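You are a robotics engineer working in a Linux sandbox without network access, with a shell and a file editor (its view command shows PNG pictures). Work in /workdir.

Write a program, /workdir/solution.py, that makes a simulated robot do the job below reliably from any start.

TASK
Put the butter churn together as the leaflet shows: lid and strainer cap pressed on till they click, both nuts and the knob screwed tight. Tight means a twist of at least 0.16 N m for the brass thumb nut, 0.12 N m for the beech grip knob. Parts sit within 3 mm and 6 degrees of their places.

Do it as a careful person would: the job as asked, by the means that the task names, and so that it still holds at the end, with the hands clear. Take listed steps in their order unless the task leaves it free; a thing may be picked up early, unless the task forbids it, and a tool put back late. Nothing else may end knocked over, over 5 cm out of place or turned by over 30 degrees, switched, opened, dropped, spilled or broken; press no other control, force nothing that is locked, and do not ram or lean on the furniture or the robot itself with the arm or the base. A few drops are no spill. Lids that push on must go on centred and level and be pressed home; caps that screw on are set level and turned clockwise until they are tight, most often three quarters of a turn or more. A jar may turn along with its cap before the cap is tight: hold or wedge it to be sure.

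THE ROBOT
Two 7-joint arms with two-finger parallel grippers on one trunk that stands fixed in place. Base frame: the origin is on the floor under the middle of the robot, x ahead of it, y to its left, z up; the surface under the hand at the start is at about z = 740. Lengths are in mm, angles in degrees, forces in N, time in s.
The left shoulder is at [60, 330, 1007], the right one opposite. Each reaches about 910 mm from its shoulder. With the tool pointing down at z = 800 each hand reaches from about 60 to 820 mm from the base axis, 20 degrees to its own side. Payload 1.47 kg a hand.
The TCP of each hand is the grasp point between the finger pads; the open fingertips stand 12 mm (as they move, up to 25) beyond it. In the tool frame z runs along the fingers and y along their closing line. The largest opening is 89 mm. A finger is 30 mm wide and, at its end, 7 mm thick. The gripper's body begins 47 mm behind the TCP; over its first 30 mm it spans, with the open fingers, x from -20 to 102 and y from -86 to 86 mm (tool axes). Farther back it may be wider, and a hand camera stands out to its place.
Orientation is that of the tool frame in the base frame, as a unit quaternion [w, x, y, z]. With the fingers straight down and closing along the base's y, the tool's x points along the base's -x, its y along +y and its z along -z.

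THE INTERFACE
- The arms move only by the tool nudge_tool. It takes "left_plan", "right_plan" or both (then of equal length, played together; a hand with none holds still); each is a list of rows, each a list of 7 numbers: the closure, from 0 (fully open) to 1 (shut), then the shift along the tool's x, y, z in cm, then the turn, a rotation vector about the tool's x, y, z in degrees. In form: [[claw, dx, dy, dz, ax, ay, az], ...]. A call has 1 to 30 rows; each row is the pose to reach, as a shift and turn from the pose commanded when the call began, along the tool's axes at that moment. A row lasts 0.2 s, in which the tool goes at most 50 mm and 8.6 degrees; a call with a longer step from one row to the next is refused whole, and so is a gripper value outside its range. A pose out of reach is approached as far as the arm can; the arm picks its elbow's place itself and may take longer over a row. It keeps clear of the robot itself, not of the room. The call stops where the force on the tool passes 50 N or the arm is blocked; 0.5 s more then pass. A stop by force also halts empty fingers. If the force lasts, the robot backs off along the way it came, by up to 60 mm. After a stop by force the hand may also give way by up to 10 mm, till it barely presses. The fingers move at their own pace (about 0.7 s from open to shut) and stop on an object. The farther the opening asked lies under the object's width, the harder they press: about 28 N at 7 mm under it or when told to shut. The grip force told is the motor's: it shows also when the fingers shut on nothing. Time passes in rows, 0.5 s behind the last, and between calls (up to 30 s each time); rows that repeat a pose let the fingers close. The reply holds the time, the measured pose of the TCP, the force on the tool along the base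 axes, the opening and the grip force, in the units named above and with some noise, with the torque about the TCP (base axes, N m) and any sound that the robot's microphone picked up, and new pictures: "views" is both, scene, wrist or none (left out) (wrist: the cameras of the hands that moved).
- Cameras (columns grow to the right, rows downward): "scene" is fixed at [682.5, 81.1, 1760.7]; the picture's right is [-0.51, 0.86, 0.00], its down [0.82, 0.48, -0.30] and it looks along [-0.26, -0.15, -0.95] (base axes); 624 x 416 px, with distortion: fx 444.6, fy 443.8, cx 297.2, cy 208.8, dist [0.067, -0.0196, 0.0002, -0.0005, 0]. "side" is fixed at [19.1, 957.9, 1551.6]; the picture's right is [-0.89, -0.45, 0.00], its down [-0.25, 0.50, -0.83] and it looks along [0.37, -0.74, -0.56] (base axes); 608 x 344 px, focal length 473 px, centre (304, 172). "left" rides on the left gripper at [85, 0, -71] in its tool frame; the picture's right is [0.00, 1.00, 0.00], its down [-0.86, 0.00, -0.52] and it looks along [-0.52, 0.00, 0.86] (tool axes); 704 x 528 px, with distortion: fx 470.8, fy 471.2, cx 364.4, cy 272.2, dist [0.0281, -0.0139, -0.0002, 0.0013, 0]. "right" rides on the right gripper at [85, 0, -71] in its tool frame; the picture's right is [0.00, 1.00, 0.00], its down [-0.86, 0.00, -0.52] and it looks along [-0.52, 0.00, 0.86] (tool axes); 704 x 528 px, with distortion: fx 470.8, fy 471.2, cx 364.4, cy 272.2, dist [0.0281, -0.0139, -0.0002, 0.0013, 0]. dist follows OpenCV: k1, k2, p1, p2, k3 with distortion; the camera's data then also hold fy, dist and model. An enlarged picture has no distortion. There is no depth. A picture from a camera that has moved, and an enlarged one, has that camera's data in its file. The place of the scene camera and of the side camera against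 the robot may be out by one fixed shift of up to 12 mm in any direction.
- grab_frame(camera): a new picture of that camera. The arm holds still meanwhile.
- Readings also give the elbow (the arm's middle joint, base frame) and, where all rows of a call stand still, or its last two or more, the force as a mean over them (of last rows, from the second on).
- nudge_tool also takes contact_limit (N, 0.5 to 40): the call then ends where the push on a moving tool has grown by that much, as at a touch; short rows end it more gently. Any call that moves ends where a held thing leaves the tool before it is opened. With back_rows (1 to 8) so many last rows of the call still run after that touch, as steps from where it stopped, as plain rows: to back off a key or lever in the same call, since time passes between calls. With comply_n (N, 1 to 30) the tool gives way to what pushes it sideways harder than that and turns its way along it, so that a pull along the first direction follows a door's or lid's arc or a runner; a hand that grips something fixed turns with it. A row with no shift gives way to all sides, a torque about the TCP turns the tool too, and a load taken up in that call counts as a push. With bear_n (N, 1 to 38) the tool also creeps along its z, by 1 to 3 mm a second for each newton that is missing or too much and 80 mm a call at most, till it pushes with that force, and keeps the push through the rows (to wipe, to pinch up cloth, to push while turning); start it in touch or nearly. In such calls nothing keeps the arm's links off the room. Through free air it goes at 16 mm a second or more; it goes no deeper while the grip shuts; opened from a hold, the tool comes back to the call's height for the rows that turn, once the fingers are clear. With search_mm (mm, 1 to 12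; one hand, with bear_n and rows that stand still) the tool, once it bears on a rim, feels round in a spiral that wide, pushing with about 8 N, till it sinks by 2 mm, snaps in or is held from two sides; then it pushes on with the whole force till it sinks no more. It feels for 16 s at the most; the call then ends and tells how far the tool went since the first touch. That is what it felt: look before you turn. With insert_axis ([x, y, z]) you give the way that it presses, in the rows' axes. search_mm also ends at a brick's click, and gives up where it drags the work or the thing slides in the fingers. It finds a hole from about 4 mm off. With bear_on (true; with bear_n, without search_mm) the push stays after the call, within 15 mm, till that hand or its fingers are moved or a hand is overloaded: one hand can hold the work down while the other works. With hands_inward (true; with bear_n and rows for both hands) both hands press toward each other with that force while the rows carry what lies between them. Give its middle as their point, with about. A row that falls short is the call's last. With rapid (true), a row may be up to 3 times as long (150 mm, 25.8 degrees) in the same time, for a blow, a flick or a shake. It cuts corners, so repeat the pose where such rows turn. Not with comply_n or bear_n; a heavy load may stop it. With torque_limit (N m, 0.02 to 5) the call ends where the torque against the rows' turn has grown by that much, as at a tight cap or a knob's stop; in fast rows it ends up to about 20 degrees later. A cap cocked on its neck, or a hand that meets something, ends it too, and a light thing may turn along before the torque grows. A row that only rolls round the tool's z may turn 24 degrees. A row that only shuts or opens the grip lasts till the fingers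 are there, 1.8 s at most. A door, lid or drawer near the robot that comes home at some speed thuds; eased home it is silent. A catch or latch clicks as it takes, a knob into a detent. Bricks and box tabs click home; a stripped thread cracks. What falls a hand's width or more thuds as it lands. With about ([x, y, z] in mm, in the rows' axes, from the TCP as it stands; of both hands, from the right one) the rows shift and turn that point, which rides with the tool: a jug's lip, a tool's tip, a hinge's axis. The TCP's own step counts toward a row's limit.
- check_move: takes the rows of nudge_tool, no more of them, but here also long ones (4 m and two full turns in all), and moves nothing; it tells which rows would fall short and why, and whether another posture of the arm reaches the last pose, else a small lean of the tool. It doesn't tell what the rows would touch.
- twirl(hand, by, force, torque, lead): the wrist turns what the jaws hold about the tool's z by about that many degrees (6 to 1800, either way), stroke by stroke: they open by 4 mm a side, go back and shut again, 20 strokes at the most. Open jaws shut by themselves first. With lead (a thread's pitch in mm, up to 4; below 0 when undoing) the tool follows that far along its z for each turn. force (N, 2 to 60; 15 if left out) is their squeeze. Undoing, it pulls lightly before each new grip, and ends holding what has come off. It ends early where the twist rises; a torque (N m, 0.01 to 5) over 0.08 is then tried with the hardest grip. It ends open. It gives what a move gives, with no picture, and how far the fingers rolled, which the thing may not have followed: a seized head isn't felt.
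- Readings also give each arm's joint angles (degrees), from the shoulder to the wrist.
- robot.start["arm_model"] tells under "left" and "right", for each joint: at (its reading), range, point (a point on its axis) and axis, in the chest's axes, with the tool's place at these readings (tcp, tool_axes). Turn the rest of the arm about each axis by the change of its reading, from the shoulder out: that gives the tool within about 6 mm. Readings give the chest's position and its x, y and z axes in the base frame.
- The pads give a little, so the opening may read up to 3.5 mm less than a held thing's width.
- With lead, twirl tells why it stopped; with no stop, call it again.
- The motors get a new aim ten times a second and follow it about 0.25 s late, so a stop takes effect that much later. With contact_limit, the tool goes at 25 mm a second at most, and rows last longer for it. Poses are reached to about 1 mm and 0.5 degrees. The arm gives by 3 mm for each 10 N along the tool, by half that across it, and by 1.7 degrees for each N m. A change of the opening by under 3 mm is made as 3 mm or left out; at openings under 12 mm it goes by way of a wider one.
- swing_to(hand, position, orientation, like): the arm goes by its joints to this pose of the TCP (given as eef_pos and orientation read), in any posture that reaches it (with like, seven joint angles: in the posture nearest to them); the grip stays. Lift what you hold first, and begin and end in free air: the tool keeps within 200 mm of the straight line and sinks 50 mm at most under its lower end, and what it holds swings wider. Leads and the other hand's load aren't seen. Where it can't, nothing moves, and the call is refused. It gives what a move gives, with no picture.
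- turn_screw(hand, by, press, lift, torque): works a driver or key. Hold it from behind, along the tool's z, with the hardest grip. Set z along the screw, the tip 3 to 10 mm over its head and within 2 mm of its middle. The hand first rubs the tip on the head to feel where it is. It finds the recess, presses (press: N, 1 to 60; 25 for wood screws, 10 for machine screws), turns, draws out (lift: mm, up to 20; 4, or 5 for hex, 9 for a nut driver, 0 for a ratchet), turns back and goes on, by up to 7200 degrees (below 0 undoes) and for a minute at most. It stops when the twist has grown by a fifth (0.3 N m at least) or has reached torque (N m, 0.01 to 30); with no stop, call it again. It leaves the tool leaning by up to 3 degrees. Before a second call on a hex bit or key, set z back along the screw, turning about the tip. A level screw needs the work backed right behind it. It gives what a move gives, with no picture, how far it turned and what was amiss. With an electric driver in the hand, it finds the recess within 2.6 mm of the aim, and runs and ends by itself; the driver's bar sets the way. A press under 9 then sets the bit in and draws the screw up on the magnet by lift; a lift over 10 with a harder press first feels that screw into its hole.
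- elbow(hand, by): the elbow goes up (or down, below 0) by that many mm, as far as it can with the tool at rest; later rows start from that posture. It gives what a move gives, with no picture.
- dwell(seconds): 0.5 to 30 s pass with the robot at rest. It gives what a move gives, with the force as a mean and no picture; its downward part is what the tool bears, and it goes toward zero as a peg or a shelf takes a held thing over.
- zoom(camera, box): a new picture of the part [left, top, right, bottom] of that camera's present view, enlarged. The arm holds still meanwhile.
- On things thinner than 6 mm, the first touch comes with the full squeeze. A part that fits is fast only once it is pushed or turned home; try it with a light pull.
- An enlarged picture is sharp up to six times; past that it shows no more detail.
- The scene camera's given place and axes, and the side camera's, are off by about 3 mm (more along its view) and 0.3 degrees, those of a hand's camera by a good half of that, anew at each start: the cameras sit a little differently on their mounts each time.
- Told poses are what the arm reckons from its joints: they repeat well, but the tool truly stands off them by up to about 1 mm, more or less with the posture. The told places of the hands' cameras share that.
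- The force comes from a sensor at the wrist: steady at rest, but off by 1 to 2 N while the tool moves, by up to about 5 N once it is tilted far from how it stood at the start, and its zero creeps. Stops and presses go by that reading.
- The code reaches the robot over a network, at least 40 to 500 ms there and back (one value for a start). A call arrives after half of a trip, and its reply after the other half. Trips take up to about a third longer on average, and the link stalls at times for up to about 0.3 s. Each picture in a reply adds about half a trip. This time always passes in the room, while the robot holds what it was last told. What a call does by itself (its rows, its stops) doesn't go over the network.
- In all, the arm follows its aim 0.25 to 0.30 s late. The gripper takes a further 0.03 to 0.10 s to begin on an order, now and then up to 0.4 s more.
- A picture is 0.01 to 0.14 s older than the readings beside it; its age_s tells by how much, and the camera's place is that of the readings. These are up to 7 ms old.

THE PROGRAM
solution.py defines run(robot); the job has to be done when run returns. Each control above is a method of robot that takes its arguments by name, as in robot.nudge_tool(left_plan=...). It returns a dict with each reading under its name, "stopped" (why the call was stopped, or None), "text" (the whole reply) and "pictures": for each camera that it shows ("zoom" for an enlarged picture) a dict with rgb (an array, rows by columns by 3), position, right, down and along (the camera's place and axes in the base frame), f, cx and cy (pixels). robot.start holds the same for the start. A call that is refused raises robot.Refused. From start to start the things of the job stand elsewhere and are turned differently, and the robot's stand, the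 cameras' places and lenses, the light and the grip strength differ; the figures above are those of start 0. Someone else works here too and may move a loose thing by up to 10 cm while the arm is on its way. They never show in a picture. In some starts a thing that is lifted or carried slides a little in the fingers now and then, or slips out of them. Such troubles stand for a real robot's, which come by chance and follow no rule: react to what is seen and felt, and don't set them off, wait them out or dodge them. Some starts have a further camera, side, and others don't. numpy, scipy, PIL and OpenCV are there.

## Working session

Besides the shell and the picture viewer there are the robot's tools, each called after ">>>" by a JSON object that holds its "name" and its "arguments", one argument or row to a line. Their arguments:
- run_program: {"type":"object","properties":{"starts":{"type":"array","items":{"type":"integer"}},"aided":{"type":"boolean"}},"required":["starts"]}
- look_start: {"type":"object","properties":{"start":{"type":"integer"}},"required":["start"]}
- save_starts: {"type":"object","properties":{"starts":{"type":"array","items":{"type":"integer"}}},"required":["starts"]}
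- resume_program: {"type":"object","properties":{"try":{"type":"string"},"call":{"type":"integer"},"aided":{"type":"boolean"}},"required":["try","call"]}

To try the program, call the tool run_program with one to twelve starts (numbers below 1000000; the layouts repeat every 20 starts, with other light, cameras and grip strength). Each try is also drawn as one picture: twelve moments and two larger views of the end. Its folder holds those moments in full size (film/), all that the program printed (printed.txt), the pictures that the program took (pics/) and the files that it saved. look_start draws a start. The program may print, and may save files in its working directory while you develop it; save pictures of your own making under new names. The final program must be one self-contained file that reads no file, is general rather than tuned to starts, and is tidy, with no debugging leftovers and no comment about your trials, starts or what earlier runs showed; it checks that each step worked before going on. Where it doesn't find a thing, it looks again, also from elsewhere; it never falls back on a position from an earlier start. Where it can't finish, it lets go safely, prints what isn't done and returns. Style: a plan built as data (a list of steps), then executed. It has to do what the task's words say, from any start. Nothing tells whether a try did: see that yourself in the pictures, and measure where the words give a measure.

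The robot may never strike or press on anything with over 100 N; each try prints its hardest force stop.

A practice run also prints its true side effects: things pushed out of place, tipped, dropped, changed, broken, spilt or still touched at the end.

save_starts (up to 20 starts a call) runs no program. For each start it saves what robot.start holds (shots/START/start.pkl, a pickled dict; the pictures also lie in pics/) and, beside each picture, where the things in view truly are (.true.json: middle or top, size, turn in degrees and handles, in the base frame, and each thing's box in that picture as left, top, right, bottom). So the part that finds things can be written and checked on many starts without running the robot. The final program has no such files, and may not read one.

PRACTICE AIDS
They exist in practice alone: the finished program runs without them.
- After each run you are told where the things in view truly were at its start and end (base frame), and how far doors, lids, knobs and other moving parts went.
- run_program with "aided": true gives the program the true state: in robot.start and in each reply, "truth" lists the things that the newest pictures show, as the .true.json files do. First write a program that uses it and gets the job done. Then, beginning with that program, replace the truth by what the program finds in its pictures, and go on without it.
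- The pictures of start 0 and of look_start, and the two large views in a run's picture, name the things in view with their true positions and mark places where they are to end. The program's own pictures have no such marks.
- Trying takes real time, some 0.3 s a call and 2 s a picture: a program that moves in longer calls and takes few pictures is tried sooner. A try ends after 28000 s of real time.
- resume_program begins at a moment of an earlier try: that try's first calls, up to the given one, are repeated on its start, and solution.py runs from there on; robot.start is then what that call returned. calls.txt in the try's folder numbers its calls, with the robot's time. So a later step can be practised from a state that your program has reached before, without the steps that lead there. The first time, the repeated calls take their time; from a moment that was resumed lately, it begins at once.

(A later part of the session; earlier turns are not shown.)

```bash
cd /workdir; cat src/f_parts.py
```

```text
# ---------------------------------------------------------------- the parts

AROUND, FINELY, HALVES = tuple(range(0, 360, 30)), tuple(range(0, 360, 10)), (90, 270)
LENGTHWISE = tuple(yaw for yaw in FINELY if abs(wrap(yaw, 180)) <= 30)
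CROSSWISE = tuple(yaw + 90 for yaw in LENGTHWISE)


@dataclass(frozen=True)
class Grasp:
    """Where the fingertips end on a part that lies at the origin, and how the hand may stand."""
    at: tuple
    width: float
    yaws: tuple = AROUND
    leans: tuple = (0, 15, -15, 25, -25)
    ahead: float = 0  # how far the middle of the pads lies beside that point
    mounts: bool = True  # if not, the part is laid down again to be taken anew
    turn: float = 0  # by so much it is then turned upright
    slants: bool = False  # the hand comes in along its fingers, not straight down

    @property
    def opening(self):
        return self.width + 11


@dataclass(frozen=True)
class Posture:
    """A way for a part to lie on a level top: its looks, its grasps (the best first), its tilt toward x."""
    shape: Shape
    grasps: tuple = ()
    tilt: float = 0
    spin: float = 0  # about its own axis

    @property
    def pose(self):
        tilted = turned('y', self.tilt) @ turned('z', self.spin)
        low = apply(tilted, self.shape.corners)[:, 2].min() if self.tilt else 0
        return frame(-apply(tilted, self.shape.middle)[0], 0, -low) @ tilted

    @property
    def sprawls(self):
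        """Whether this is a large part that has toppled, and may well rest on something."""
        return self.tilt > 0 and self.shape in (DASHER, LID, WHEEL)


@dataclass(frozen=True)
class Seat:
    """A part's place in the frame of its base."""
    base: str
    pose: np.ndarray
    entry: float  # from this height above the seat on it may touch
    loose: float  # from this height on it is guided and may be let go
    yaw: float  # how the hand best stands
    peek: tuple = (0, 0, 45)  # the shift of the hand from which its camera sees the base


class Part:
    def __init__(self, name, side, postures, seat=None, stand=None):
        """The first posture is the upright one. stand names what it comes on, and how high."""
        self.name, self.side, self.postures, self.seat, self.stand = name, side, postures, seat, stand
        self.posture, self.pose = postures[0], None
        self.mounted = self.fallen = False
        self.view = None  # the picture in which it was last found after a fall
        self.setbacks = 0  # after each it is looked for, and taken, from another side
        self.clicks = 0  # how many clicks had been heard when it was picked up

    @property
    def shape(self):
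        return self.posture.shape

    @property
    def place(self):
        """The frame on which it lies."""
        return self.pose @ inverse(self.posture.pose)

    def lose(self):
        self.posture, self.pose, self.view, self.mounted, self.fallen = self.postures[0], None, None, False, True


def fetching(width, yaws=FINELY, along=0):
    """Grasps that only bring a part out of a tight spot."""
    return [Grasp((along, 0, 1.7), width, yaws, (0, 25, -25, 45), ahead, mounts=False) for ahead in (0, 9, -9)]


def upright(shape, height, width, yaws=AROUND):
    """Close to other things a small part is taken with the pads' edges, or from the side."""
    grasps = [Grasp((0, 0, height), width, yaws, ahead=ahead) for ahead in (0, 8, -8)]
    return Posture(shape, (*grasps, Grasp((0, 0, height), width, yaws, (45,), mounts=False)))


def flat(shape, width, tilt=0, *first):
    """A thin part is taken with the fingertips on the table; if tilted, it leans on something."""
    grasps = [Grasp((0, 0, -2.5), width, FINELY, (0,), ahead, mounts=not tilt) for ahead in (0, 9, -9)]
    return Posture(shape, (*first, *grasps), tilt)


def lying(shape, width, length, tilt=90, along=0, yaws=(180,)):
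    """A part that has fallen on its side, with its top toward x."""
    grasps = [Grasp((along, 0, 1.7), width, yaws, (-25,), mounts=False, turn=80),
              Grasp((along, 0, 1.7), width, (0, 180), mounts=False),
              *fetching(width + 4, LENGTHWISE, along), *fetching(length + 4, CROSSWISE)]
    return Posture(shape, tuple(grasps), tilt)


def toppled_lid(tilt, spin, turn):
    """The lid is turned back by the ends of its bracket; one that stands on edge is fetched by its rim."""
    ends, rim = apply(Posture(LID, (), tilt, spin).pose, [(53, 0, 64), (-40, 0, 8)])
    ends = ends[0], 0, max(ends[2] - 13, 1.7)
    grasps = [Grasp(ends, 70, (180,), (-30,), mounts=False, turn=turn),
              Grasp(ends, 70, (180,), (0, -15), mounts=False), Grasp(ends, 70, (0,), (45,), mounts=False)]
    if tilt <= 90:
        grasps.append(Grasp(tuple(rim), 16, HALVES, (0,), mounts=False))
    return Posture(LID, tuple(grasps), tilt, spin)


def toppled_dasher(tilt):
    """The dasher lies on two of its paddles. It is stood up by its shaft, or else fetched by the other two."""
    shaft, paddles = apply(Posture(DASHER, (), tilt, 45).pose, [(0, 0, 137), (0, 0, 60)]) + [(0, 0, -12), (0, 0, 10)]
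    grasps = [Grasp((shaft[0], 0, max(shaft[2], 1.7)), 10, (180,), (lean,), mounts=False, turn=tilt)
              for lean in (-30, -15, 0)]
    grasps += [Grasp(tuple(paddles), width, yaws, (0, 25, -25), ahead, mounts=False)
               for ahead in (0, 18, -18) for width, yaws in ((57, (0, 180)), (66, HALVES))]
    return Posture(DASHER, tuple(grasps), tilt, 45)


def toppled_wheel(spin):
    """The wheel lies on its rim and its crank. It is stood up by its hub, or else fetched by its rim."""
    pose = Posture(WHEEL, (), 118.6, spin).pose
    hub, rim = apply(pose @ frame(yaw=-spin), [(11, 0, 32), (-27, 0, 4.6)])
    grasps = (Grasp(tuple(hub), 18, (180,), (-30,), mounts=False, turn=110, slants=True),
              Grasp(tuple(rim), 18, HALVES, mounts=False))
    return Posture(WHEEL, grasps, 118.6, spin)


def upturned(shape, width):
    return Posture(shape, (Grasp((0, 0, 1.7), width, AROUND, (-20,), 5, mounts=False, turn=77), *fetching(width)), 180)


def make_parts():
    bracket, crank = ((53.1, 0, 42.5), 26, HALVES), ((28.5, 0, 56), 16)
    dasher = [Posture(DASHER, (Grasp((0, 0, 123), 10, FINELY, (0,)), Grasp((0, 0, 146), 8.5, FINELY, (0,)))),
              toppled_dasher(90), toppled_dasher(109.3)]
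    lid = [Posture(LID, (Grasp(*bracket, (0,)), Grasp(*bracket, (20, -20, 40), mounts=False))),
           toppled_lid(72, 0, 72), toppled_lid(90, 0, 90), toppled_lid(144.2, 180, 120)]
    wheel = [Posture(WHEEL, (Grasp(*crank, (0,), (0,)), Grasp(*crank, (180,), (0,), mounts=False),
                             Grasp(*crank, (0,), (-20,), mounts=False))),
             toppled_wheel(118), toppled_wheel(-118)]
    nut = [upright(NUT, 4, 23), upturned(UPTURNED_NUT, 23), lying(LYING_NUT, 23, 20)]
    pinion = [upright(PINION, 4, 24), *[lying(shape, 24, 20, yaws=(0, 180)) for shape in LYING_PINIONS]]
    along_ridge = Grasp((0, 0, -2.5), 23, (70, 90, 110, 250, 270, 290), (0,))
    bar = [upright(BAR, 4.5, 26, HALVES), lying(BAR, 70, 20, 90, -4), lying(BAR, 70, 26, 134),
           lying(BAR, 70, 26, 180, yaws=(0, 180))]
    parts = [
        Part('jar', 'left', [Posture(JAR)]),
        Part('block', 'left', [Posture(BLOCK)]),
        Part('dasher', 'left', dasher, Seat('jar', frame(0, 0, 8), 20, 3, 180, (0, 0, 135)), ('block', 6)),
        Part('lid', 'left', lid, Seat('jar', frame(0, 0, 130, -90), 43, 4, 180, (0, 120, 40))),
        Part('knob', 'left', [upright(KNOB, 31, 30), lying(KNOB, 30, 56, 80, 12)],
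             Seat('lid', frame(*KNOB_STUD, 16), 13, 9, 270)),
        Part('strainer cap', 'left', [upright(CAP, 6, 23), upturned(OPEN_CAP, 23), lying(OPEN_CAP, 23, 20, 97)],
             Seat('lid', frame(*STRAINER, 17), 8, 3.5, 270)),
        Part('leaflet', 'right', [Posture(LEAFLET)]),
        Part('crank wheel', 'right', wheel, Seat('lid', frame(13, 0, 67) @ turned('y', 90), 12, 6, -90, (55, 0, 50))),
        Part('bearing bar', 'right', bar, Seat('lid', frame(53.1, 0, 72), 20, 3, -180)),
        Part('rest', 'right', [Posture(REST)]),
        Part('washer', 'right', [flat(WASHER, 23, 0, along_ridge), flat(WASHER, 23, 20)],
             Seat('lid', frame(0, 0, 19.5), 23, 8, -90), ('rest', 14)),
        Part('pinion', 'right', pinion, Seat('lid', frame(0, 0, 22.6), 20, 3, -90)),
        Part('first nut', 'right', nut, Seat('lid', frame(*STUDS[0], 82), 10, 8.6, -180)),
        Part('second nut', 'right', nut, Seat('lid', frame(*STUDS[1], 82), 10, 8.6, -180)),
    ]
    return {part.name: part for part in parts}


# Stances of the left hand from which the table is searched; the right hand's are mirrored.
LOOKOUTS = [(390, 190, 1130, 0, 0), (600, 200, 1130, 180, 0), (520, 300, 1130, 90, 0),
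            (330, 340, 1130, 30, 0), (420, 20, 1130, 0, 0), (480, 60, 1130, 270, 0)]
# Level tops, other than the table, on which a falling part may land, and their heights.
TOPS = {'lid': 16, 'block': 26, 'rest': 6}
TABLE_EDGE = 305.0  # where the table begins, along x
ON_TABLE, LEANING = (3, 3, 0.5, 0, 0, 6), (3, 3, 3, 3, 3, 6)
SURE_ROOM, LEAST_ROOM = 18.0, 5.0
CLEARING = lathe((10, 5), (30, 5), (50, 5), (90, 100), sides=12)


def swept(stance, points):
    """Where these points of the hand pass as it comes straight down to the stance."""
    heights = (0, 35, 70, 110) if abs(stance[4]) > 5 else (0,)
    return np.vstack([apply(tool_pose(raised(stance, height)), points) for height in heights])


class Bench:
    """Knows where the parts are, and looks for them."""

    def __init__(self, robot):
        readings = dict(robot.start)
        self.hands = {side: Hand(robot, side, readings) for side in ('left', 'right')}
        self.parts = make_parts()
        self.last_view = None

    def other_hand(self, hand):
        return self.hands['right' if hand.side == 'left' else 'left']

    def others(self, *but):
        held = [hand.load for hand in self.hands.values()]
        return [(part.shape, part.pose) for part in self.parts.values()
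                if part.pose is not None and part not in (*but, *held)]

    def seat_pose(self, part):
        pose = self.parts[part.seat.base].pose @ part.seat.pose
        if part.shape is PINION:
            pose = frame(*pose[:3, 3], yaw_of(self.parts['dasher'].pose))
        return pose

    def has_seat(self, part):
        """Whether what the part goes on is in its place."""
        return part.seat and (part.seat.base == 'jar' or self.parts[part.seat.base].mounted)

    def sits(self, part, height, aside):
        """Whether the part is on its seat, about this height above it and this far beside it at most."""
        seat = self.seat_pose(part)
        offset = (part.pose - seat)[:3, 3]
        return norm(offset[:2]) < aside and -5 < offset[2] < height + 2.5 and tilt_of(inverse(seat) @ part.pose) < 6

    def relocate(self, part, pose):
        """Notes where a part is; what is mounted together has moved together."""
        together = [other for other in self.parts.values() if other.mounted or other.shape is JAR]
        if part in together and part.shape in (JAR, LID) and part.pose is not None:
            change = pose @ inverse(part.pose)
            for other in together:
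                other.pose = change @ other.pose
        part.pose = pose

    # Looking closely

    def sight(self, hand, part, guess, spans=(6, 6, 0), turn=8, slack=ON_TABLE, earlier=()):
        """Looks at where the part should be. Gives its pose, or None."""
        view = self.last_view = hand.close_up(part.shape, guess, max(spans) + 4)
        others = self.others(part) + hand.in_the_way()
        pose = best_fit(part.shape, recognise(part.shape, [view, *earlier], guess, spans, turn, slack, others))
        if pose is not None and earlier and fit(part.shape, pose, [view], slack, others)[1] < part.shape.share / 2:
            return None  # only the earlier pictures show it there
        return pose

    def sight_on_seat(self, hand, part, height):
        """Looks for the part up to this height above its seat. Gives its pose, or None."""
        seat = self.seat_pose(part)
        guess = (seat if part.pose is None else part.pose).copy()
        guess[:3, 3] = seat[:3, 3] + (0, 0, height / 2)
        turn = 0 if part.shape is WHEEL else 180 if part.pose is None else 6
        return self.sight(hand, part, guess, (0, 0, height / 2 + 5), turn, (0.6, 0.6, 2, 1, 1, 2))

    def sight_leaning(self, hand, part, foot):
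        """Looks for a tall part that stands or leans with its foot near this point. Gives its pose, or None."""
        view = hand.close_up(part.shape, frame(*foot), 45)
        others = self.others(part) + hand.in_the_way()
        poses = [frame(*foot, heading) @ turned('y', tilt) @ frame(yaw=spin - heading)
                 for tilt in range(0, 25, 6) for heading in range(0, 360, 18 if tilt else 360)
                 for spin in range(0, 90, 10)]
        guesses = search(part.shape, view, poses, grid(15, 15, 15, step=3), 3, others, keep=6)
        fits = [fit(part.shape, guess, [view], LEANING, others, frame(*apply(guess, part.shape.middle)), 5)
                for guess in guesses]
        return best_fit(part.shape, [(pose, score - 0.1) for pose, score in fits])

    def identify(self, hand, part, place, again=False):
        """Sees whether the part lies near this place. Notes where, and in which posture."""
        view = self.last_view = hand.close_up(part.shape, place @ part.posture.pose, 28 if part.fallen else 14)
        others, found = self.others(part) + hand.in_the_way(), []
        turn = 6 if part.shape is LEAFLET else 180 if part.fallen or part.pose is None else 20
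        for posture in part.postures if part.fallen else [part.posture]:
            shape = posture.shape
            slack = LEANING if posture.sprawls or part.fallen and shape is DASHER else ON_TABLE
            for pose, score in recognise(shape, [view], place @ posture.pose, (10, 10, 0), turn, slack, others):
                if again and part.view and score > shape.share:
                    earlier = recognise(shape, [part.view], pose, (6, 6, 0), 0, slack, self.others(part))
                    score = (score + max(share for _, share in earlier)) / 2
                shown = view.extent(shape, pose, others)
                if score > shape.share and (not part.fallen or shown > 0.7 * view.extent(shape, pose)):
                    found.append(((score - 0.4) * shown if part.fallen else score, posture, pose))
        if found:
            _, part.posture, pose = max(found, key=lambda entry: entry[0])
            part.view = view if part.fallen else None
            self.relocate(part, pose)
        return bool(found)

    # Searching

    def likely_places(self, hand, part, view, middle, spans, keep):
        """Places on the level around this middle where the view shows something like the part, and how like."""
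        others = hand.in_the_way() + ([] if part.mounted else self.others(part))
        mask = view.mask(others, middle[2] + 1)
        for posture in part.postures if part.fallen else [part.posture]:
            shape = FROM_AFAR.get(posture.shape, posture.shape)
            count = 36 if posture.sprawls else 12
            yaws = np.unique(np.arange(count) * shape.period_at(posture.pose) / count)
            if shape is LEAFLET or part.mounted:
                yaws = np.arange(-120, -59, 4)
            for pose in scan(shape, view, [frame(*middle, yaw) @ posture.pose for yaw in yaws], spans, keep, mask):
                pose, score = fit(shape, pose, [view], ON_TABLE, others, frame(*apply(pose, shape.middle)), 4)
                yield score * view.extent(shape, pose, others) / view.extent(shape, pose), pose @ inverse(posture.pose)

    def places(self, hand, part, view):
        """Where a part may be: where it was, on its stand, on the table, or on top of something."""
        if part.pose is not None:
            yield part.place
        if part.stand and self.parts[part.stand[0]].pose is not None:
            yield self.parts[part.stand[0]].pose @ frame(z=part.stand[1])
        height = TABLE + (part.seat.pose[2, 3] if part.mounted else 0)
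        likely = list(self.likely_places(hand, part, view, (560, 0, height), (300, 540), 8))
        for name, height in TOPS.items():
            top = self.parts[name]
            if part.fallen and top is not part and top.pose is not None:
                likely += [(score, place) for score, place in
                           self.likely_places(hand, part, view, apply(top.pose, (0, 0, height)), (0, 0), 2)
                           if top.shape.distance(top.pose, apply(place, [(0, 0, -2)])) < 0]
        tried = []
        for _, place in sorted(likely, key=lambda entry: -entry[0]):
            if len(tried) < 6 and place[0, 3] > TABLE_EDGE and all(norm(place[:3, 3] - at) > 5 for at in tried):
                tried.append(place[:3, 3])
                yield place

    def spot(self, hand, part, view):
        """Looks for the part from where the hand stands. Tells whether it was found."""
        if part.fallen and part.pose is None and self.has_seat(part):
            if part.shape is DASHER:
                stands = (self.parts[name].pose for name in ('block', 'jar'))
                poses = (self.sight_leaning(hand, part, apply(at, (0, 0, 15))) for at in stands if at is not None)
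                part.pose = next((pose for pose in poses if pose is not None), None)
            else:
                part.pose = self.sight_on_seat(hand, part, part.seat.entry)
            if part.pose is not None:
                return True
        return any(self.identify(hand, part, place) for place in self.places(hand, part, view))

    def find(self, hand, parts):
        """Searches for the parts from one lookout after the other. Gives those that were not found."""
        first = sum(part.setbacks for part in parts) % len(LOOKOUTS)
        for lookout in LOOKOUTS[first:] + LOOKOUTS[:first]:
            if parts:
                hand.look_out(lookout)
                view = hand.overview()
                parts = [part for part in parts if not self.spot(hand, part, view)]
        return parts

    def take_stock(self, hand):
        """Looks again for the churn and for the loose things on this hand's side."""
        churn = self.parts['lid' if self.parts['lid'].mounted else 'jar']
        loose = [part for part in self.parts.values() if part.side == hand.side and not part.mounted
                 and part is not hand.load and part.shape not in (JAR, LEAFLET)]
        missing = self.find(hand, [churn, *sorted(loose, key=lambda part: part.pose is None)])
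        if churn in missing:
            raise Trouble(f'the {churn.name} is not found')
        for part in loose:
            if part in missing:
                part.lose()
            elif part.fallen and self.has_seat(part):
                part.mounted = self.sits(part, part.seat.loose, 8)

    # Room for the hand

    def room(self, points, floor=-math.inf, *but):
        """How far these points stay from what rises over the floor."""
        middle = points.mean(axis=0)
        reach = norm(points - middle, axis=1).max() + SURE_ROOM
        return min([SURE_ROOM] + [shape.distance(pose, points, floor) for shape, pose in self.others(*but)
                                  if norm(pose[:2, 3] - middle[:2]) < reach + norm(shape.corners, axis=1).max()])

    def roomiest(self, hand, stances, points, best_yaw, enough, floor=-math.inf, *but):
        """The easiest stance with enough room for these points of the hand, else one of the roomiest."""
        stances, rooms = [stance for stance in stances if hand.reaches(raised(stance, 100))], []
        stances.sort(key=lambda stance: abs(stance[3] - best_yaw) + 30 * abs(stance[4]))
        for stance in stances:
            rooms.append(self.room(swept(stance, points), floor, *but))
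            if rooms[-1] >= enough:
                return stance, rooms[-1]
        if not rooms:
            return None, -math.inf
        first = next(index for index, room in enumerate(rooms) if room >= max(rooms) - 0.2 * abs(max(rooms)))
        return stances[first], rooms[first]
```

```bash
cd /workdir; cat src/g_job.py
```

```text
# ---------------------------------------------------------------- the job

# Where a part is tried, one after the other, if it bears on the rim of its seat.
TAPS = [(0, 0), *(apply(frame(yaw=yaw), (1.3, 0, 0))[:2] for yaw in (90, 270, 30, 210, 150, 330))]


def grasp_stance(hand, place, grasp, yaw, lean):
    """The stance for a grasp of a part on this place; a leaning pad keeps its low corner up."""
    lift = 14 * abs(math.sin(math.radians(lean))) * (grasp.at[2] < 10)
    tips = place @ frame(*grasp.at) @ frame(0, 0, lift, yaw) @ frame(grasp.ahead) @ turned('y', lean) @ DOWN
    return withdrawn(stance_of(tips, hand.easy_yaw), tip_reach(grasp.width))


def carry_stance(hand, pose):
    """The stance that brings the held part to this pose."""
    stance = stance_of(pose @ inverse(hand.grip), hand.easy_yaw)
    stance[:3] += pose[:3, 3] - (tool_pose(stance) @ hand.grip)[:3, 3]
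    return stance


def squared(grip, aim, part, grasp):
    """The grip after the fingers have shut: they centre the part and turn its flats to them."""
    if part.shape in (LID, WHEEL, BAR):
        grip[:3, :3] = aim[:3, :3]
    elif part.shape is DASHER and grasp.mounts:
        grip = moved(grip, frame(), (0, 0, 0, -math.degrees(math.asin(grip[1, 2])), 0, 0))
    grip[1, 3] -= apply(grip @ inverse(part.posture.pose), grasp.at)[1]
    return grip


class Job(Bench):
    # Picking up and laying down

    def best_stance(self, hand, part, place, grasp):
        """How the hand best stands for this grasp of the part on this place, and the room it has there."""
        level = [yaw for yaw in grasp.yaws if abs((place @ frame(yaw=yaw))[2, 1]) < (0.07 if grasp.mounts else 0.25)]
        stances = [grasp_stance(hand, place, grasp, yaw, lean) for yaw in level for lean in grasp.leans]
        if grasp.slants:
            stances = [stance for stance in stances if hand.reaches(withdrawn(stance, 130))]
        return self.roomiest(hand, stances, hand_points(grasp.opening), hand.easy_yaw + wrap(70 * part.setbacks, 240),
                             SURE_ROOM, place[2, 3] + 1, part)

    def choose_grasp(self, hand, part):
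        """The first of the part's grasps with enough room, else the roomiest, and the stance for it."""
        choices = []
        for grasp in part.posture.grasps:
            choices.append((grasp, *self.best_stance(hand, part, part.place, grasp)))
            if choices[-1][2] > LEAST_ROOM:
                break
        grasp, stance, room = max(choices, key=lambda choice: choice[2])
        if room < -LEAST_ROOM:
            raise Trouble(f'there is no room to take the {part.name}')
        return grasp, stance

    def hover(self, hand, part, height):
        """Brings the hand this far over the part, ready for a grasp. Gives the grasp and its stance."""
        grasp, stance = self.choose_grasp(hand, part)
        hand.aim_opening(grasp.opening + (19 if height > 50 else 0))
        height += apply(part.pose, part.shape.corners)[:, 2].max() - stance[2]
        hand.travel(withdrawn(stance, height) if grasp.slants else raised(stance, height))
        return grasp, stance

    def look_from_above(self, hand, part):
        for _ in range(3):
            if hand.contorted:
                hand.park()
            if part.pose is None:
                self.take_stock(hand)
            if part.pose is None:
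                raise Trouble(f'the {part.name} is not found')
            self.hover(hand, part, 70)
            if not part.fallen:
                part.pose = self.sight(hand, part, part.pose)
            elif not self.identify(hand, part, part.place, again=True):
                part.lose()
                part.setbacks += 1
            if part.pose is not None:
                return
        raise Trouble(f'the {part.name} cannot be made out from above')

    def take(self, hand, part):
        self.look_from_above(hand, part)
        grasp, stance = self.hover(hand, part, 50)
        if hand.touches(stance) and hand.stance[2] > stance[2] + (4 if grasp.mounts else 8):
            raise Trouble(f'something is in the way of the {hand.side} hand')
        seen = part.pose
        if grasp.mounts:
            seen = self.sight(hand, part, part.pose, (3, 3, 0), 3, (1, 1, 0.7, 0, 0, 2), [self.last_view])
        if seen is None:
            raise Trouble(f'the {part.name} is not between the fingers')
        hand.set_opening(0)
        if hand.opening < 2 or grasp.mounts and abs(hand.opening - grasp.width + 0.5) > 2.5:
            raise Trouble(f'the fingers shut to {hand.opening:.0f} mm on the {part.name}')
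        hand.load, hand.grasp, hand.held_width, part.clicks = part, grasp, hand.opening, hand.clicks
        hand.grip = squared(inverse(hand.pose) @ seen, inverse(tool_pose(stance)) @ part.pose, part, grasp)
        tallest = max(apply(pose, shape.corners)[:, 2].max() for shape, pose in self.others(self.parts['leaflet']))
        swing = norm(apply(hand.grip, part.shape.corners)[:, ::2], axis=1).max()
        hand.carry_height = min(TRAVEL, tallest + 25 + max(swing, 30))
        if part.shape is DASHER and part.fallen and grasp.mounts:
            self.straighten(hand)
        self.draw_out(hand)
        hand.rise()

    def straighten(self, hand):
        """Sets the dasher upright where it leaned, in a jar in the middle, so that it comes out freely."""
        pose, seat = hand.pose @ hand.grip, self.seat_pose(hand.load)
        foot = pose[:3, 3]
        if math.dist(foot[:2], seat[:2, 3]) < 45:
            hand.lift(max(seat[2, 3] + hand.load.seat.entry + 2 - foot[2], 2))
            foot = *seat[:2, 3], (hand.pose @ hand.grip)[2, 3]
        hand.touches(carry_stance(hand, frame(*foot, yaw_of(pose))), pace=3, force=9)

    def draw_out(self, hand):
        """If something hangs over the part just taken, draws the part out from under it."""
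        shape, pose = hand.load.shape, hand.pose @ hand.grip
        load = apply(pose, np.linspace(shape.middle, shape.corners[::1 + len(shape.corners) // 120], 5).reshape(-1, 3))
        column = np.vstack([load + (0, 0, height) for height in range(0, 240, 15)])
        own, top = np.vstack([load, apply(hand.pose, hand_points(hand.opening))]), load[:, 2].max()
        if self.room(column, top + 5) > 2:
            return
        for shift in (apply(frame(yaw=yaw), (far, 0, 5)) for far in (20, 40, 60, 90) for yaw in AROUND):
            on_the_way = min(self.room(own + share * shift, TABLE + 5) for share in (0.3, 0.6, 1))
            if on_the_way > min(self.room(own, TABLE + 5), 3) - 1 and self.room(column + shift, top + 5) > LEAST_ROOM:
                hand.lift(5)
                hand.touches(hand.stance + (*shift[:2], 0, 0, 0))
                return

    def sight_held(self, hand, slide, spin):
        """Looks for the held part, which may have slid (mm) and spun this far. Gives its pose, or None."""
        shape = hand.load.shape
        view = hand.close_up(shape, hand.pose @ hand.grip, slide - 4)
        pose, fingers = hand.pose @ hand.grip, hand.in_the_way()[:1]
        pads = hand.pose @ frame(z=tip_reach(hand.opening) - 8) @ turned('y', -hand.stance[4])
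        poses = [moved(pose, pads, (0, 0, 0, 0, tilt, 0)) @ frame(yaw=yaw)
                 for tilt in range(-18, 19, 3) for yaw in range(-spin, spin + 1, 3)]
        guesses = search(shape, view, poses, grid(0, 0, slide, step=0.5), 0.7, fingers)
        kept, score = fit(shape, pose, [view], (0.3, 0.3, 0.5, 0.3, 0.4, 0.3), fingers, pads, 1)
        slid = [fit(shape, guess, [view], (0.4, 0.3, 2, 0.3, 1.5, 2.3 if spin else 0.3), fingers, pads, 1.5)
                for guess in guesses]
        return best_fit(shape, [(kept, score + 0.06), *slid])

    def check_grip(self, hand):
        """Sees how the part now sits between the pads. Tells whether it was made out."""
        shape = hand.load.shape
        if hand.lost_load:
            raise Trouble(f'the {hand.load.name} slipped out of the fingers')
        seen = self.sight_held(hand, 14, 12 if shape is PINION else 0)
        if seen is None:
            seen = self.sight_held(hand, 36, 45 if shape in (PINION, DASHER) else 0)
        if seen is not None and norm(apply(seen - hand.pose @ hand.grip, shape.corners), axis=1).max() > 1:
            hand.grip = inverse(hand.pose) @ seen
        return seen is not None

    def free_spot(self, hand):
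        """Seeks where to lay the held part on the table, close by, so that it is easy to take again.

        Gives the hand's stance, and the posture and place that the part will have.
        """
        part = hand.load
        lean = stance_of(part.pose @ inverse(hand.grip), 0)[4] + hand.grasp.turn
        own = np.vstack([apply(hand.grip, part.shape.corners), hand_points(hand.grasp.opening)])
        spots = sorted(grid(120, 200, 0, step=20) + (500, 240 * hand.outward, TABLE),
                       key=lambda spot: (-self.room(CLEARING + spot), math.dist(spot, part.pose[:3, 3])))
        for enough, spot, yaw in product((SURE_ROOM, LEAST_ROOM), spots, (90, 120, 60, 270, 240, 300)):
            pose = tool_pose((0, 0, 0, yaw * hand.outward, lean))
            middle, lowest = apply(pose @ hand.grip, part.shape.middle), apply(pose, own)[:, 2].min()
            stance = np.array([*spot - (*middle[:2], lowest), yaw * hand.outward, lean])
            posture = min(part.postures, key=lambda posture: abs(posture.tilt - tilt_of(pose @ hand.grip)))
            place = frame(*spot, heading_of(pose @ hand.grip))
            if (hand.reaches(raised(stance, 100)) and hand.reaches(withdrawn(stance, 70))
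                    and self.room(swept(stance, own)) >= enough
                    and self.best_stance(hand, part, place, posture.grasps[0])[1] >= enough):
                return stance, posture, place
        raise Trouble(f'there is no free spot for the {part.name}')

    def set_down(self, hand):
        """Lays the held part on the table; an upright dasher, which cannot stand there, goes in the jar."""
        part = hand.load
        if part.shape is DASHER and (hand.grasp.mounts or hand.grasp.turn):
            yaw = self.seat_yaw(hand, part)
            hand.travel(raised(self.seat_stance(hand, part, yaw), 155))
            self.check_grip(hand)
            stance, posture, place = self.seat_stance(hand, part, yaw), None, None
        else:
            stance, posture, place = self.free_spot(hand)
        hand.travel(raised(stance, 30 if posture else 150))
        hand.touches(raised(stance, -12), pace=2.5)
        hand.release()
        part.lose()
        if posture:
            part.posture, part.pose = posture, place @ posture.pose

    # Putting on

    def look_at(self, hand, name):
        base = self.parts[name]
        seen = self.sight(hand, base, base.pose, (8, 8, 0), 8, (3, 3, 1, 0, 0, 3))
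        if seen is None:
            raise Trouble(f'the {name} is not where it was')
        self.relocate(base, frame(*seen[:3, 3], yaw_of(seen)))

    def seat_stance(self, hand, part, yaw):
        return carry_stance(hand, self.seat_pose(part) @ frame(yaw=yaw))

    def seat_yaw(self, hand, part):
        """Of the turns in which the held part fits its seat, the one that leaves the hand best placed."""
        seat = part.seat
        yaws = np.arange(0, 360, part.shape.period or 15)
        stances = [self.seat_stance(hand, part, yaw) for yaw in yaws]
        best, _ = self.roomiest(hand, [raised(stance, seat.loose) for stance in stances],
                                hand_points(hand.grasp.width + 9, hollow=True), seat.yaw, 0)
        if best is None:
            raise Trouble(f'the seat of the {part.name} is out of reach')
        return min(zip(yaws, stances), key=lambda pair: abs(pair[1][3] - best[3]))[0]

    def lower_onto(self, hand, part):
        """Brings the held part down onto its seat. Tells whether it went on."""
        seat, yaw = part.seat, self.seat_yaw(hand, part)
        hand.travel(raised(self.seat_stance(hand, part, yaw), seat.entry) + (*seat.peek, 0, 0))
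        if not self.check_grip(hand):
            raise Trouble(f'the {part.name} cannot be made out in the fingers')
        self.look_at(hand, seat.base)
        height = seat.entry + 3
        hand.move(raised(self.seat_stance(hand, part, yaw), seat.entry + max(seat.peek[2] - 15, 20)), pace=20)
        for tap in TAPS:
            goal = self.seat_stance(hand, part, yaw) + (*tap, 0, 0, 0)
            bears = hand.touches(raised(goal, height + 3)) or hand.touches(raised(goal, -7), pace=1.5, force=7)
            self.check_grip(hand)
            height, aside, askew = self.miss(hand)
            if aside > 4 or askew > 9:
                break
            if bears and height < seat.loose:
                return True
            if not seat.loose < height < seat.entry + 3:
                break
            hand.lift(6)
        hand.lift(max(seat.entry - height, 0) + 25)
        return False

    def miss(self, hand):
        """How far the held part is above its seat, beside it, and tilted against it."""
        pose, seat = hand.pose @ hand.grip, self.seat_pose(hand.load)
        offset = (pose - seat)[:3, 3]
        return offset[2], norm(offset[:2]), tilt_of(inverse(seat) @ pose)

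    def inspect(self, hand, part, height):
        """Sees that the part sits on its seat, at most this height above it."""
        if part.shape is not LID:  # the lid hides its base
            self.look_at(hand, part.seat.base)
        part.pose = self.sight_on_seat(hand, part, height)
        if part.pose is None or not self.sits(part, height, 3.5):
            part.lose()
            raise Trouble(f'the {part.name} is not seen to sit right')

    # Screwing

    def hold_churn(self, hand):
        """Grips the lid, so that the churn does not turn along with a screw."""
        at, lean, opening, width = HOLDS[hand.side]
        lid, hold = self.parts['lid'], frame(*at) @ turned('y', lean) @ DOWN @ frame(z=-tip_reach(width))
        hand.aim_opening(opening)
        hand.travel(withdrawn(stance_of(lid.pose @ hold, hand.easy_yaw), 80))
        self.look_at(hand, 'lid')
        stance = stance_of(lid.pose @ hold, hand.easy_yaw)
        hand.move(withdrawn(stance, 60), pace=10)
        hand.approach(stance)
        hand.set_opening(0)
        if abs(hand.opening - width) > 3:
            raise Trouble(f'the {hand.side} hand has no hold of the lid')

    def slow_stroke(self, hand, stance, width, enough):
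        """Turns on through 48 degrees with the hardest grip. Gives the greatest twist that was felt."""
        hand.approach(stance + (0, 0, 0, 24, 0))
        hand.play([[0] * 6] * 3)
        free, peak = hand.reading('wrist_torque')[2], 0.0
        hand.set_opening(0)
        for _ in range(16):
            hand.play([[0] * 5 + [3]] * 3)
            peak = max(peak, hand.reading('wrist_torque')[2] - free)
            if peak > enough:
                break
        hand.set_opening(width + 7)
        return peak

    def tighten(self, hand, stance, screw):
        """Takes the part deeper and draws it tight. Gives the greatest twist that was felt."""
        hand.move(stance + (0, 0, 0, 24, 0))
        peak, enough = 0.0, screw.twist + 0.06
        for _ in range(6):
            peak = max(peak, self.slow_stroke(hand, raised(stance, -screw.deeper), screw.width, enough))
            if not screw.twist / 2 < peak < enough:
                break
        hand.move(stance, pace=2)
        return peak

    def run_down(self, hand, stance, screw):
        """Turns the part down its stud, stroke by stroke. Tells whether it got tight."""
        for stroke in range(14):
            hand.twist(-ROLL_LIMIT - hand.roll, 23)
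            hand.set_opening(screw.width - 4)
            stiff = hand.twist(2 * ROLL_LIMIT, 15, torque_limit=0.1)
            hand.set_opening(screw.width + 7)
            if (stiff or stroke > 9) and self.tighten(hand, stance, screw) > screw.twist:
                return True
        return False

    # Steps of the plan

    def survey(self, side):
        hand = self.hands[side]
        hand.set_opening(FULL_OPENING)
        for lookout in LOOKOUTS:
            hand.look_out(lookout)
            if hand.calibrate():
                break
        else:
            raise Trouble(f'the {side} camera does not make out its fingers')
        for part in self.find(hand, [part for part in self.parts.values() if part.side == side and part.pose is None]):
            if part.seat or part.shape is JAR:
                raise Trouble(f'the {part.name} is not found')

    def put_on(self, name):
        part = self.parts[name]
        hand = self.hands[part.side]
        for _ in range(6):
            if hand.load:
                self.set_down(hand)
            if part.pose is None:
                self.take_stock(hand)
            if part.pose is None:
                raise Trouble(f'the {name} is not found')
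            if part.mounted:
                break
            self.take(hand, part)
            if hand.grasp.mounts:
                if not any(self.lower_onto(hand, part) for _ in range(2)):
                    raise Trouble(f'the {name} does not go onto its seat')
                part.pose, part.mounted = hand.pose @ hand.grip, True
                hand.release()
                break
        else:
            raise Trouble(f'the {name} does not get upright')
        self.inspect(hand, part, part.seat.loose)

    def press_home(self, name, opening, height, yaw):
        """Presses on the part's middle with the fingertips till it clicks."""
        part = self.parts[name]
        hand = self.hands[part.side]
        if not part.mounted:
            self.put_on(name)
        point = apply(self.seat_pose(part), (0, 0, height + tip_reach(opening)))
        stance = np.array([*point, yaw_of(self.parts['lid'].pose) + yaw, 0])
        hand.aim_opening(opening)
        hand.travel(raised(stance, 60))
        hand.approach(raised(stance, 12))
        free = hand.reading('ft_force')[2]
        if not hand.touches(raised(stance, -4), pace=1.5):
            raise Trouble(f'the {name} is not under the fingers')
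        while hand.clicks == part.clicks and hand.reading('ft_force')[2] - free < 44:
            if hand.play([[0, 0, 1.5, 0, 0, 0]] * 2) or hand.stance[2] < stance[2] - 6:
                break
        hand.back_off(60)
        if hand.clicks == part.clicks:
            raise Trouble(f'the {name} did not click')
        self.inspect(hand, part, 0)

    def screw_tight(self, name, screw):
        part = self.parts[name]
        hand = self.hands[part.side]
        holder = self.other_hand(hand)
        if not part.mounted:
            self.put_on(name)
        hand.park()
        self.hold_churn(holder)
        stance = np.array([*self.seat_pose(part)[:3, 3], part.seat.yaw + 90 + yaw_of(self.parts['lid'].pose), 0])
        hand.aim_opening(screw.width + 20)
        hand.travel(raised(stance, part.shape.corners[:, 2].max() + 70))
        self.inspect(hand, part, part.seat.loose)
        stance[:3] = *part.pose[:2, 3], self.seat_pose(part)[2, 3] + screw.height + tip_reach(screw.width)
        hand.aim_opening(screw.width + 7)
        hand.move(raised(stance, 30), pace=10)
        hand.approach(stance)
        tight = self.run_down(hand, stance, screw)
        hand.move(raised(stance, 45), pace=10)
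        holder.set_opening(holder.opening + 15)
        holder.back_off(80)
        if not tight:
            raise Trouble(f'the {name} did not get tight')
        self.inspect(hand, part, 0)

    # Carrying the plan out

    def come_clear(self):
        """Lifts both hands out of the work; only a load stays in the fingers."""
        for hand in self.hands.values():
            if hand.lost_load:
                hand.load.lose()
                hand.load = None
            if not hand.load and hand.stance[2] < TRAVEL - 30:
                hand.set_opening(hand.opening + 9)
                hand.back_off(40)
            hand.rise()

    def carry_out(self, action, subject, *details):
        """Does one step of the plan, anew after each trouble. Tells whether it is done."""
        hand = self.hands[subject if subject in self.hands else self.parts[subject].side]
        for attempt in range(8):
            try:
                if attempt:
                    self.come_clear()
                self.other_hand(hand).park()
                if hand.contorted and not hand.load:
                    hand.park()
                if attempt and subject in self.parts:
                    self.take_stock(hand)
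                action(self, subject, *details)
                return True
            except Trouble as trouble:
                print(f'Trouble: {trouble}.')
                if subject in self.parts:
                    self.parts[subject].setbacks += 1
        return False

    def finish(self):
        """Lays down what is still held, and takes both hands away."""
        for _ in range(3):
            try:
                self.come_clear()
                for hand in self.hands.values():
                    if hand.load:
                        self.set_down(hand)
                    hand.park()
                return
            except Trouble as trouble:
                print(f'Trouble: {trouble}.')


@dataclass(frozen=True)
class Screw:
    width: float
    height: float  # of the fingertips above the seat, where they turn clear of everything
    deeper: float  # by so much they may go down for a short stroke
    twist: float  # N m


THUMB_NUT, GRIP_KNOB = Screw(22.6, 11.3, 6.5, 0.16), Screw(29.6, 41, 0, 0.12)

# How each hand holds the lid: fingertips in the lid's frame, lean, opening, width.
HOLDS = {'left': ((-26, 12, 29.6), -45, 20, 6), 'right': ((45, 0, 62), 90, FULL_OPENING, 70.4)}

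PLAN = [
    (Job.survey, 'right'),
    (Job.survey, 'left'),
    (Job.put_on, 'dasher'),
    (Job.put_on, 'lid'),
    (Job.press_home, 'lid', 16, 19.5, 360),
    (Job.put_on, 'washer'),
    (Job.put_on, 'pinion'),
    (Job.put_on, 'crank wheel'),
    (Job.put_on, 'bearing bar'),
    (Job.put_on, 'first nut'),
    (Job.screw_tight, 'first nut', THUMB_NUT),
    (Job.put_on, 'second nut'),
    (Job.screw_tight, 'second nut', THUMB_NUT),
    (Job.put_on, 'strainer cap'),
    (Job.press_home, 'strainer cap', 0, 16, 385),
    (Job.put_on, 'knob'),
    (Job.screw_tight, 'knob', GRIP_KNOB),
]


def run(robot):
    job, steps = Job(robot), list(PLAN)
    while steps and job.carry_out(*steps[0]):
        del steps[0]
    job.finish()
    for action, subject, *_ in steps:
        print(f'Not done: {action.__name__.replace("_", " ")}: {subject}.')
    if not steps:
        print('The churn is put together.')
```

```bash
cd /workdir; ls runs | tail -12; cat lg lr tr; ls runs/059_start208 | head -30; ./lg 059_start208 200 | grep -n -i -E "knob|Trouble|MISS|step" | head -70
```

```text
053_start9
054_start15
055_start9
056_start15
057_start15
058_start15
059_start207
059_start208
059_start209
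059_start210
059_start211
059_start212
#!/bin/bash
sed 's/guess \[[^]]*\]//; s/stopped in row [0-9]* ([a-z]* hand): //; s/the force on the tool chan[a-z ]*/touch/; s/array//g; s/  */ /g; s/\[ /[/g; s/nudge_tool //' runs/$1*/log.txt | cut -c1-${2:-210}
#!/bin/bash
# lr RUN from to [width]: log lines between two call numbers, without routine stops
./lg $1 400 | awk -v a=$2 -v b=$3 '$1>=a && $1<=b' | grep -v "touch\[\]" | sed 's/ 0\. \]/]/g; s/ 0\.\]/]/g' | cut -c1-${4:-150}
#!/bin/bash
# short list of the notable lines of the runs that begin with $1
for d in runs/$1*; do r=$(basename $d); echo == $r; ./lg $r 400 | awk '/STEP survey \(.left/{q=1} /STEP/&&!/survey/{p=1} p' | grep -E "SLID|SLIP|MISS|PRINT|SHORT|thud|search_mm|False${2:+|$2}" | sed 's/F \[.*w / w /; s/ at \[[^]]*\]//; s/ J \[.*//; s/TRUE.*//; s/\[.bear_n., .search_mm., .insert_axis.\]/search/' | cut -c1-${4:-125} | head -${3:-14}; done
calls.txt
film
film.png
log.txt
pics
printed.txt
solution.py
state_0005.pkl
state_0023.pkl
state_0036.pkl
state_0075.pkl
state_0101.pkl
state_0124.pkl
state_0150.pkl
state_0173.pkl
state_0198.pkl
state_0221.pkl
state_0244.pkl
state_0274.pkl
state_0300.pkl
state_0375.pkl
state_0396.pkl
state_0440.pkl
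state_0501.pkl
state_0526.pkl
state_0541.pkl
state_0610.pkl
state_0651.pkl
1: 5 15 STEP survey ('right',)
13: 23 50 STEP survey ('left',)
19: 34 60 found knob 0.80 [585.2 320.9 740.3 1.7 0. ] 
21: 36 73 STEP put_on ('dasher',)
31: 54 113 miss ('dasher', ([-5.6, 1.3, -0.1]))
37: 62 132 miss ('dasher', ([-5.3, 0.8, 0.9]))
39: 63 135 PRINT Trouble: the dasher does not go onto its seat.
43: 74 150 found knob 0.82 [584.8 320.7 740.4 2. 0. ] 
45: 75 150 STEP put_on ('dasher',)
51: 95 194 found knob 0.86 [586.6 320.1 740.6 2. 0. ] 
55: 101 210 STEP put_on ('lid',)
65: 119 247 miss ('lid', ([0. , 0. , 1.3]))
68: 124 256 STEP press_home ('lid', 16, 19.5, 360)
73: 150 301 STEP put_on ('washer',)
83: 167 335 miss ('washer', ([0.7, 0.1, 2.7]))
87: 173 343 STEP put_on ('pinion',)
97: 192 381 miss ('pinion', ([0.4, -0.3, 0.2]))
101: 198 391 STEP put_on ('crank wheel',)
109: 209 414 PRINT Trouble: the crank wheel slipped out of the fingers.
115: 220 422 MISS crank wheel 0.09 [479.3 19.1 937. -163.2 90. ] 
117: 221 422 STEP put_on ('crank wheel',)
127: 238 477 miss ('crank wheel', ([-0.4, -0.2, -0.1]))
131: 244 486 STEP put_on ('bearing bar',)
141: 264 532 miss ('bearing bar', ([0.4, 0.5, -0.8]))
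145: 274 548 STEP put_on ('first nut',)
155: 291 578 miss ('first nut', ([-0.5, -0.4, 5.1]))
159: 300 594 STEP screw_tight ('first nut', Screw(width=22.6, height=11.3, deeper=6.5, twist=0.16))
168: 375 781 STEP put_on ('second nut',)
176: 383 795 PRINT Trouble: the second nut slipped out of the fingers.
179: 395 810 MISS second nut 0.15 [503.6 -20.3 954.6 -88.6 0.3] 
181: 396 810 STEP put_on ('second nut',)
197: 431 897 miss ('second nut', ([0.6, -0.1, 5.8]))
201: 440 913 STEP screw_tight ('second nut', Screw(width=22.6, height=11.3, deeper=6.5, twist=0.16))
210: 501 1069 STEP put_on ('strainer cap',)
220: 520 1105 miss ('strainer cap', ([0.5, -0.4, 0.6]))
224: 526 1114 STEP press_home ('strainer cap', 0, 16, 385)
229: 541 1138 STEP put_on ('knob',)
230: 541 1138 choose knob tilt 0 [18.0] [586.6 320.1 796.2 152. 0. ]
231: 546 1149 MISS knob 0.05 [580.7 313.9 740.6 1.9 0. ] 
234: 554 1160 none knob 0.22 [619.3 318.3 740. 0.2 0. ] 
235: 555 1160 none knob 0.22 [626. 322.7 740. -0.1 0. ] 
236: 556 1160 none knob 0.14 [714.9 -248.4 740. 0. 0. ] 
237: 557 1160 none knob 0.17 [376.6 277.4 740. -0.2 0. ] 
238: 558 1160 none knob 0.17 [356.4 241.5 740. -0. 0. ] 
239: 559 1160 none knob 0.11 [666.3 331.7 740. 0.1 0. ] 
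240: 564 1177 none knob 0.28 [645.9 319.7 740. -0.1 0. ] 
241: 565 1177 none knob 0.14 [418.1 278.8 739.9 0.1 0. ] 
242: 566 1177 none knob 0.27 [656.9 327. 740. 0. 0. ] 
243: 567 1177 none knob 0.27 [648.3 326.3 740. -0. 0. ] 
244: 568 1177 none knob 0.14 [679.6 300.3 740. -0.1 0. ] 
245: 572 1188 none knob 0.28 [635.2 320.4 740. 0.3 0. ] 
246: 573 1188 none knob 0.29 [638. 327. 740. 0. 0.] 
247: 574 1188 none knob 0.22 [399.3 278.5 740. -0.3 0. ] 
248: 575 1188 none knob 0.16 [649.8 323.6 740. -0.1 0. ] 
249: 576 1188 none knob 0.16 [344.6 258.4 740. 0. 0. ] 
250: 577 1188 none knob 0.14 [494.9 289.6 740. -0.1 0. ] 
251: 581 1199 none knob 0.19 [317.5 248. 740. -0.1 0. ] 
252: 582 1199 none knob 0.16 [373.5 286.9 740. 0.1 0. ] 
253: 583 1199 none knob 0.11 [622.1 366.8 740. 0.2 0. ] 
254: 587 1207 none knob 0.25 [621.8 308.4 740. 0. 0. ] 
255: 588 1207 none knob 0.11 [710.4 -245.9 740. -0. 0. ] 
256: 589 1207 none knob 0.10 [648.8 319.9 740. 0. 0. ] 
257: 590 1207 none knob 0.15 [379.3 259.9 740. 0.1 0. ] 
258: 591 1207 none knob 0.24 [616.7 304.7 740. -0.3 0. ] 
259: 592 1207 none knob 0.13 [476.3 275.5 740. -0. 0. ] 
260: 597 1225 none knob 0.23 [305.6 28.1 740. 0.1 0. ] 
261: 598 1225 none knob 0.16 [305.5 -77.1 740. -0. 0. ] 
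262: 599 1225 none knob 0.28 [305.3 -479.6 740. -0. 0. ] 
263: 600 1225 none knob 0.16 [305.4 -122.4 740. 0. 0. ] 
264: 601 1225 none knob 0.13 [338.1 -512.7 739.9 -0.2 0. ] 
```

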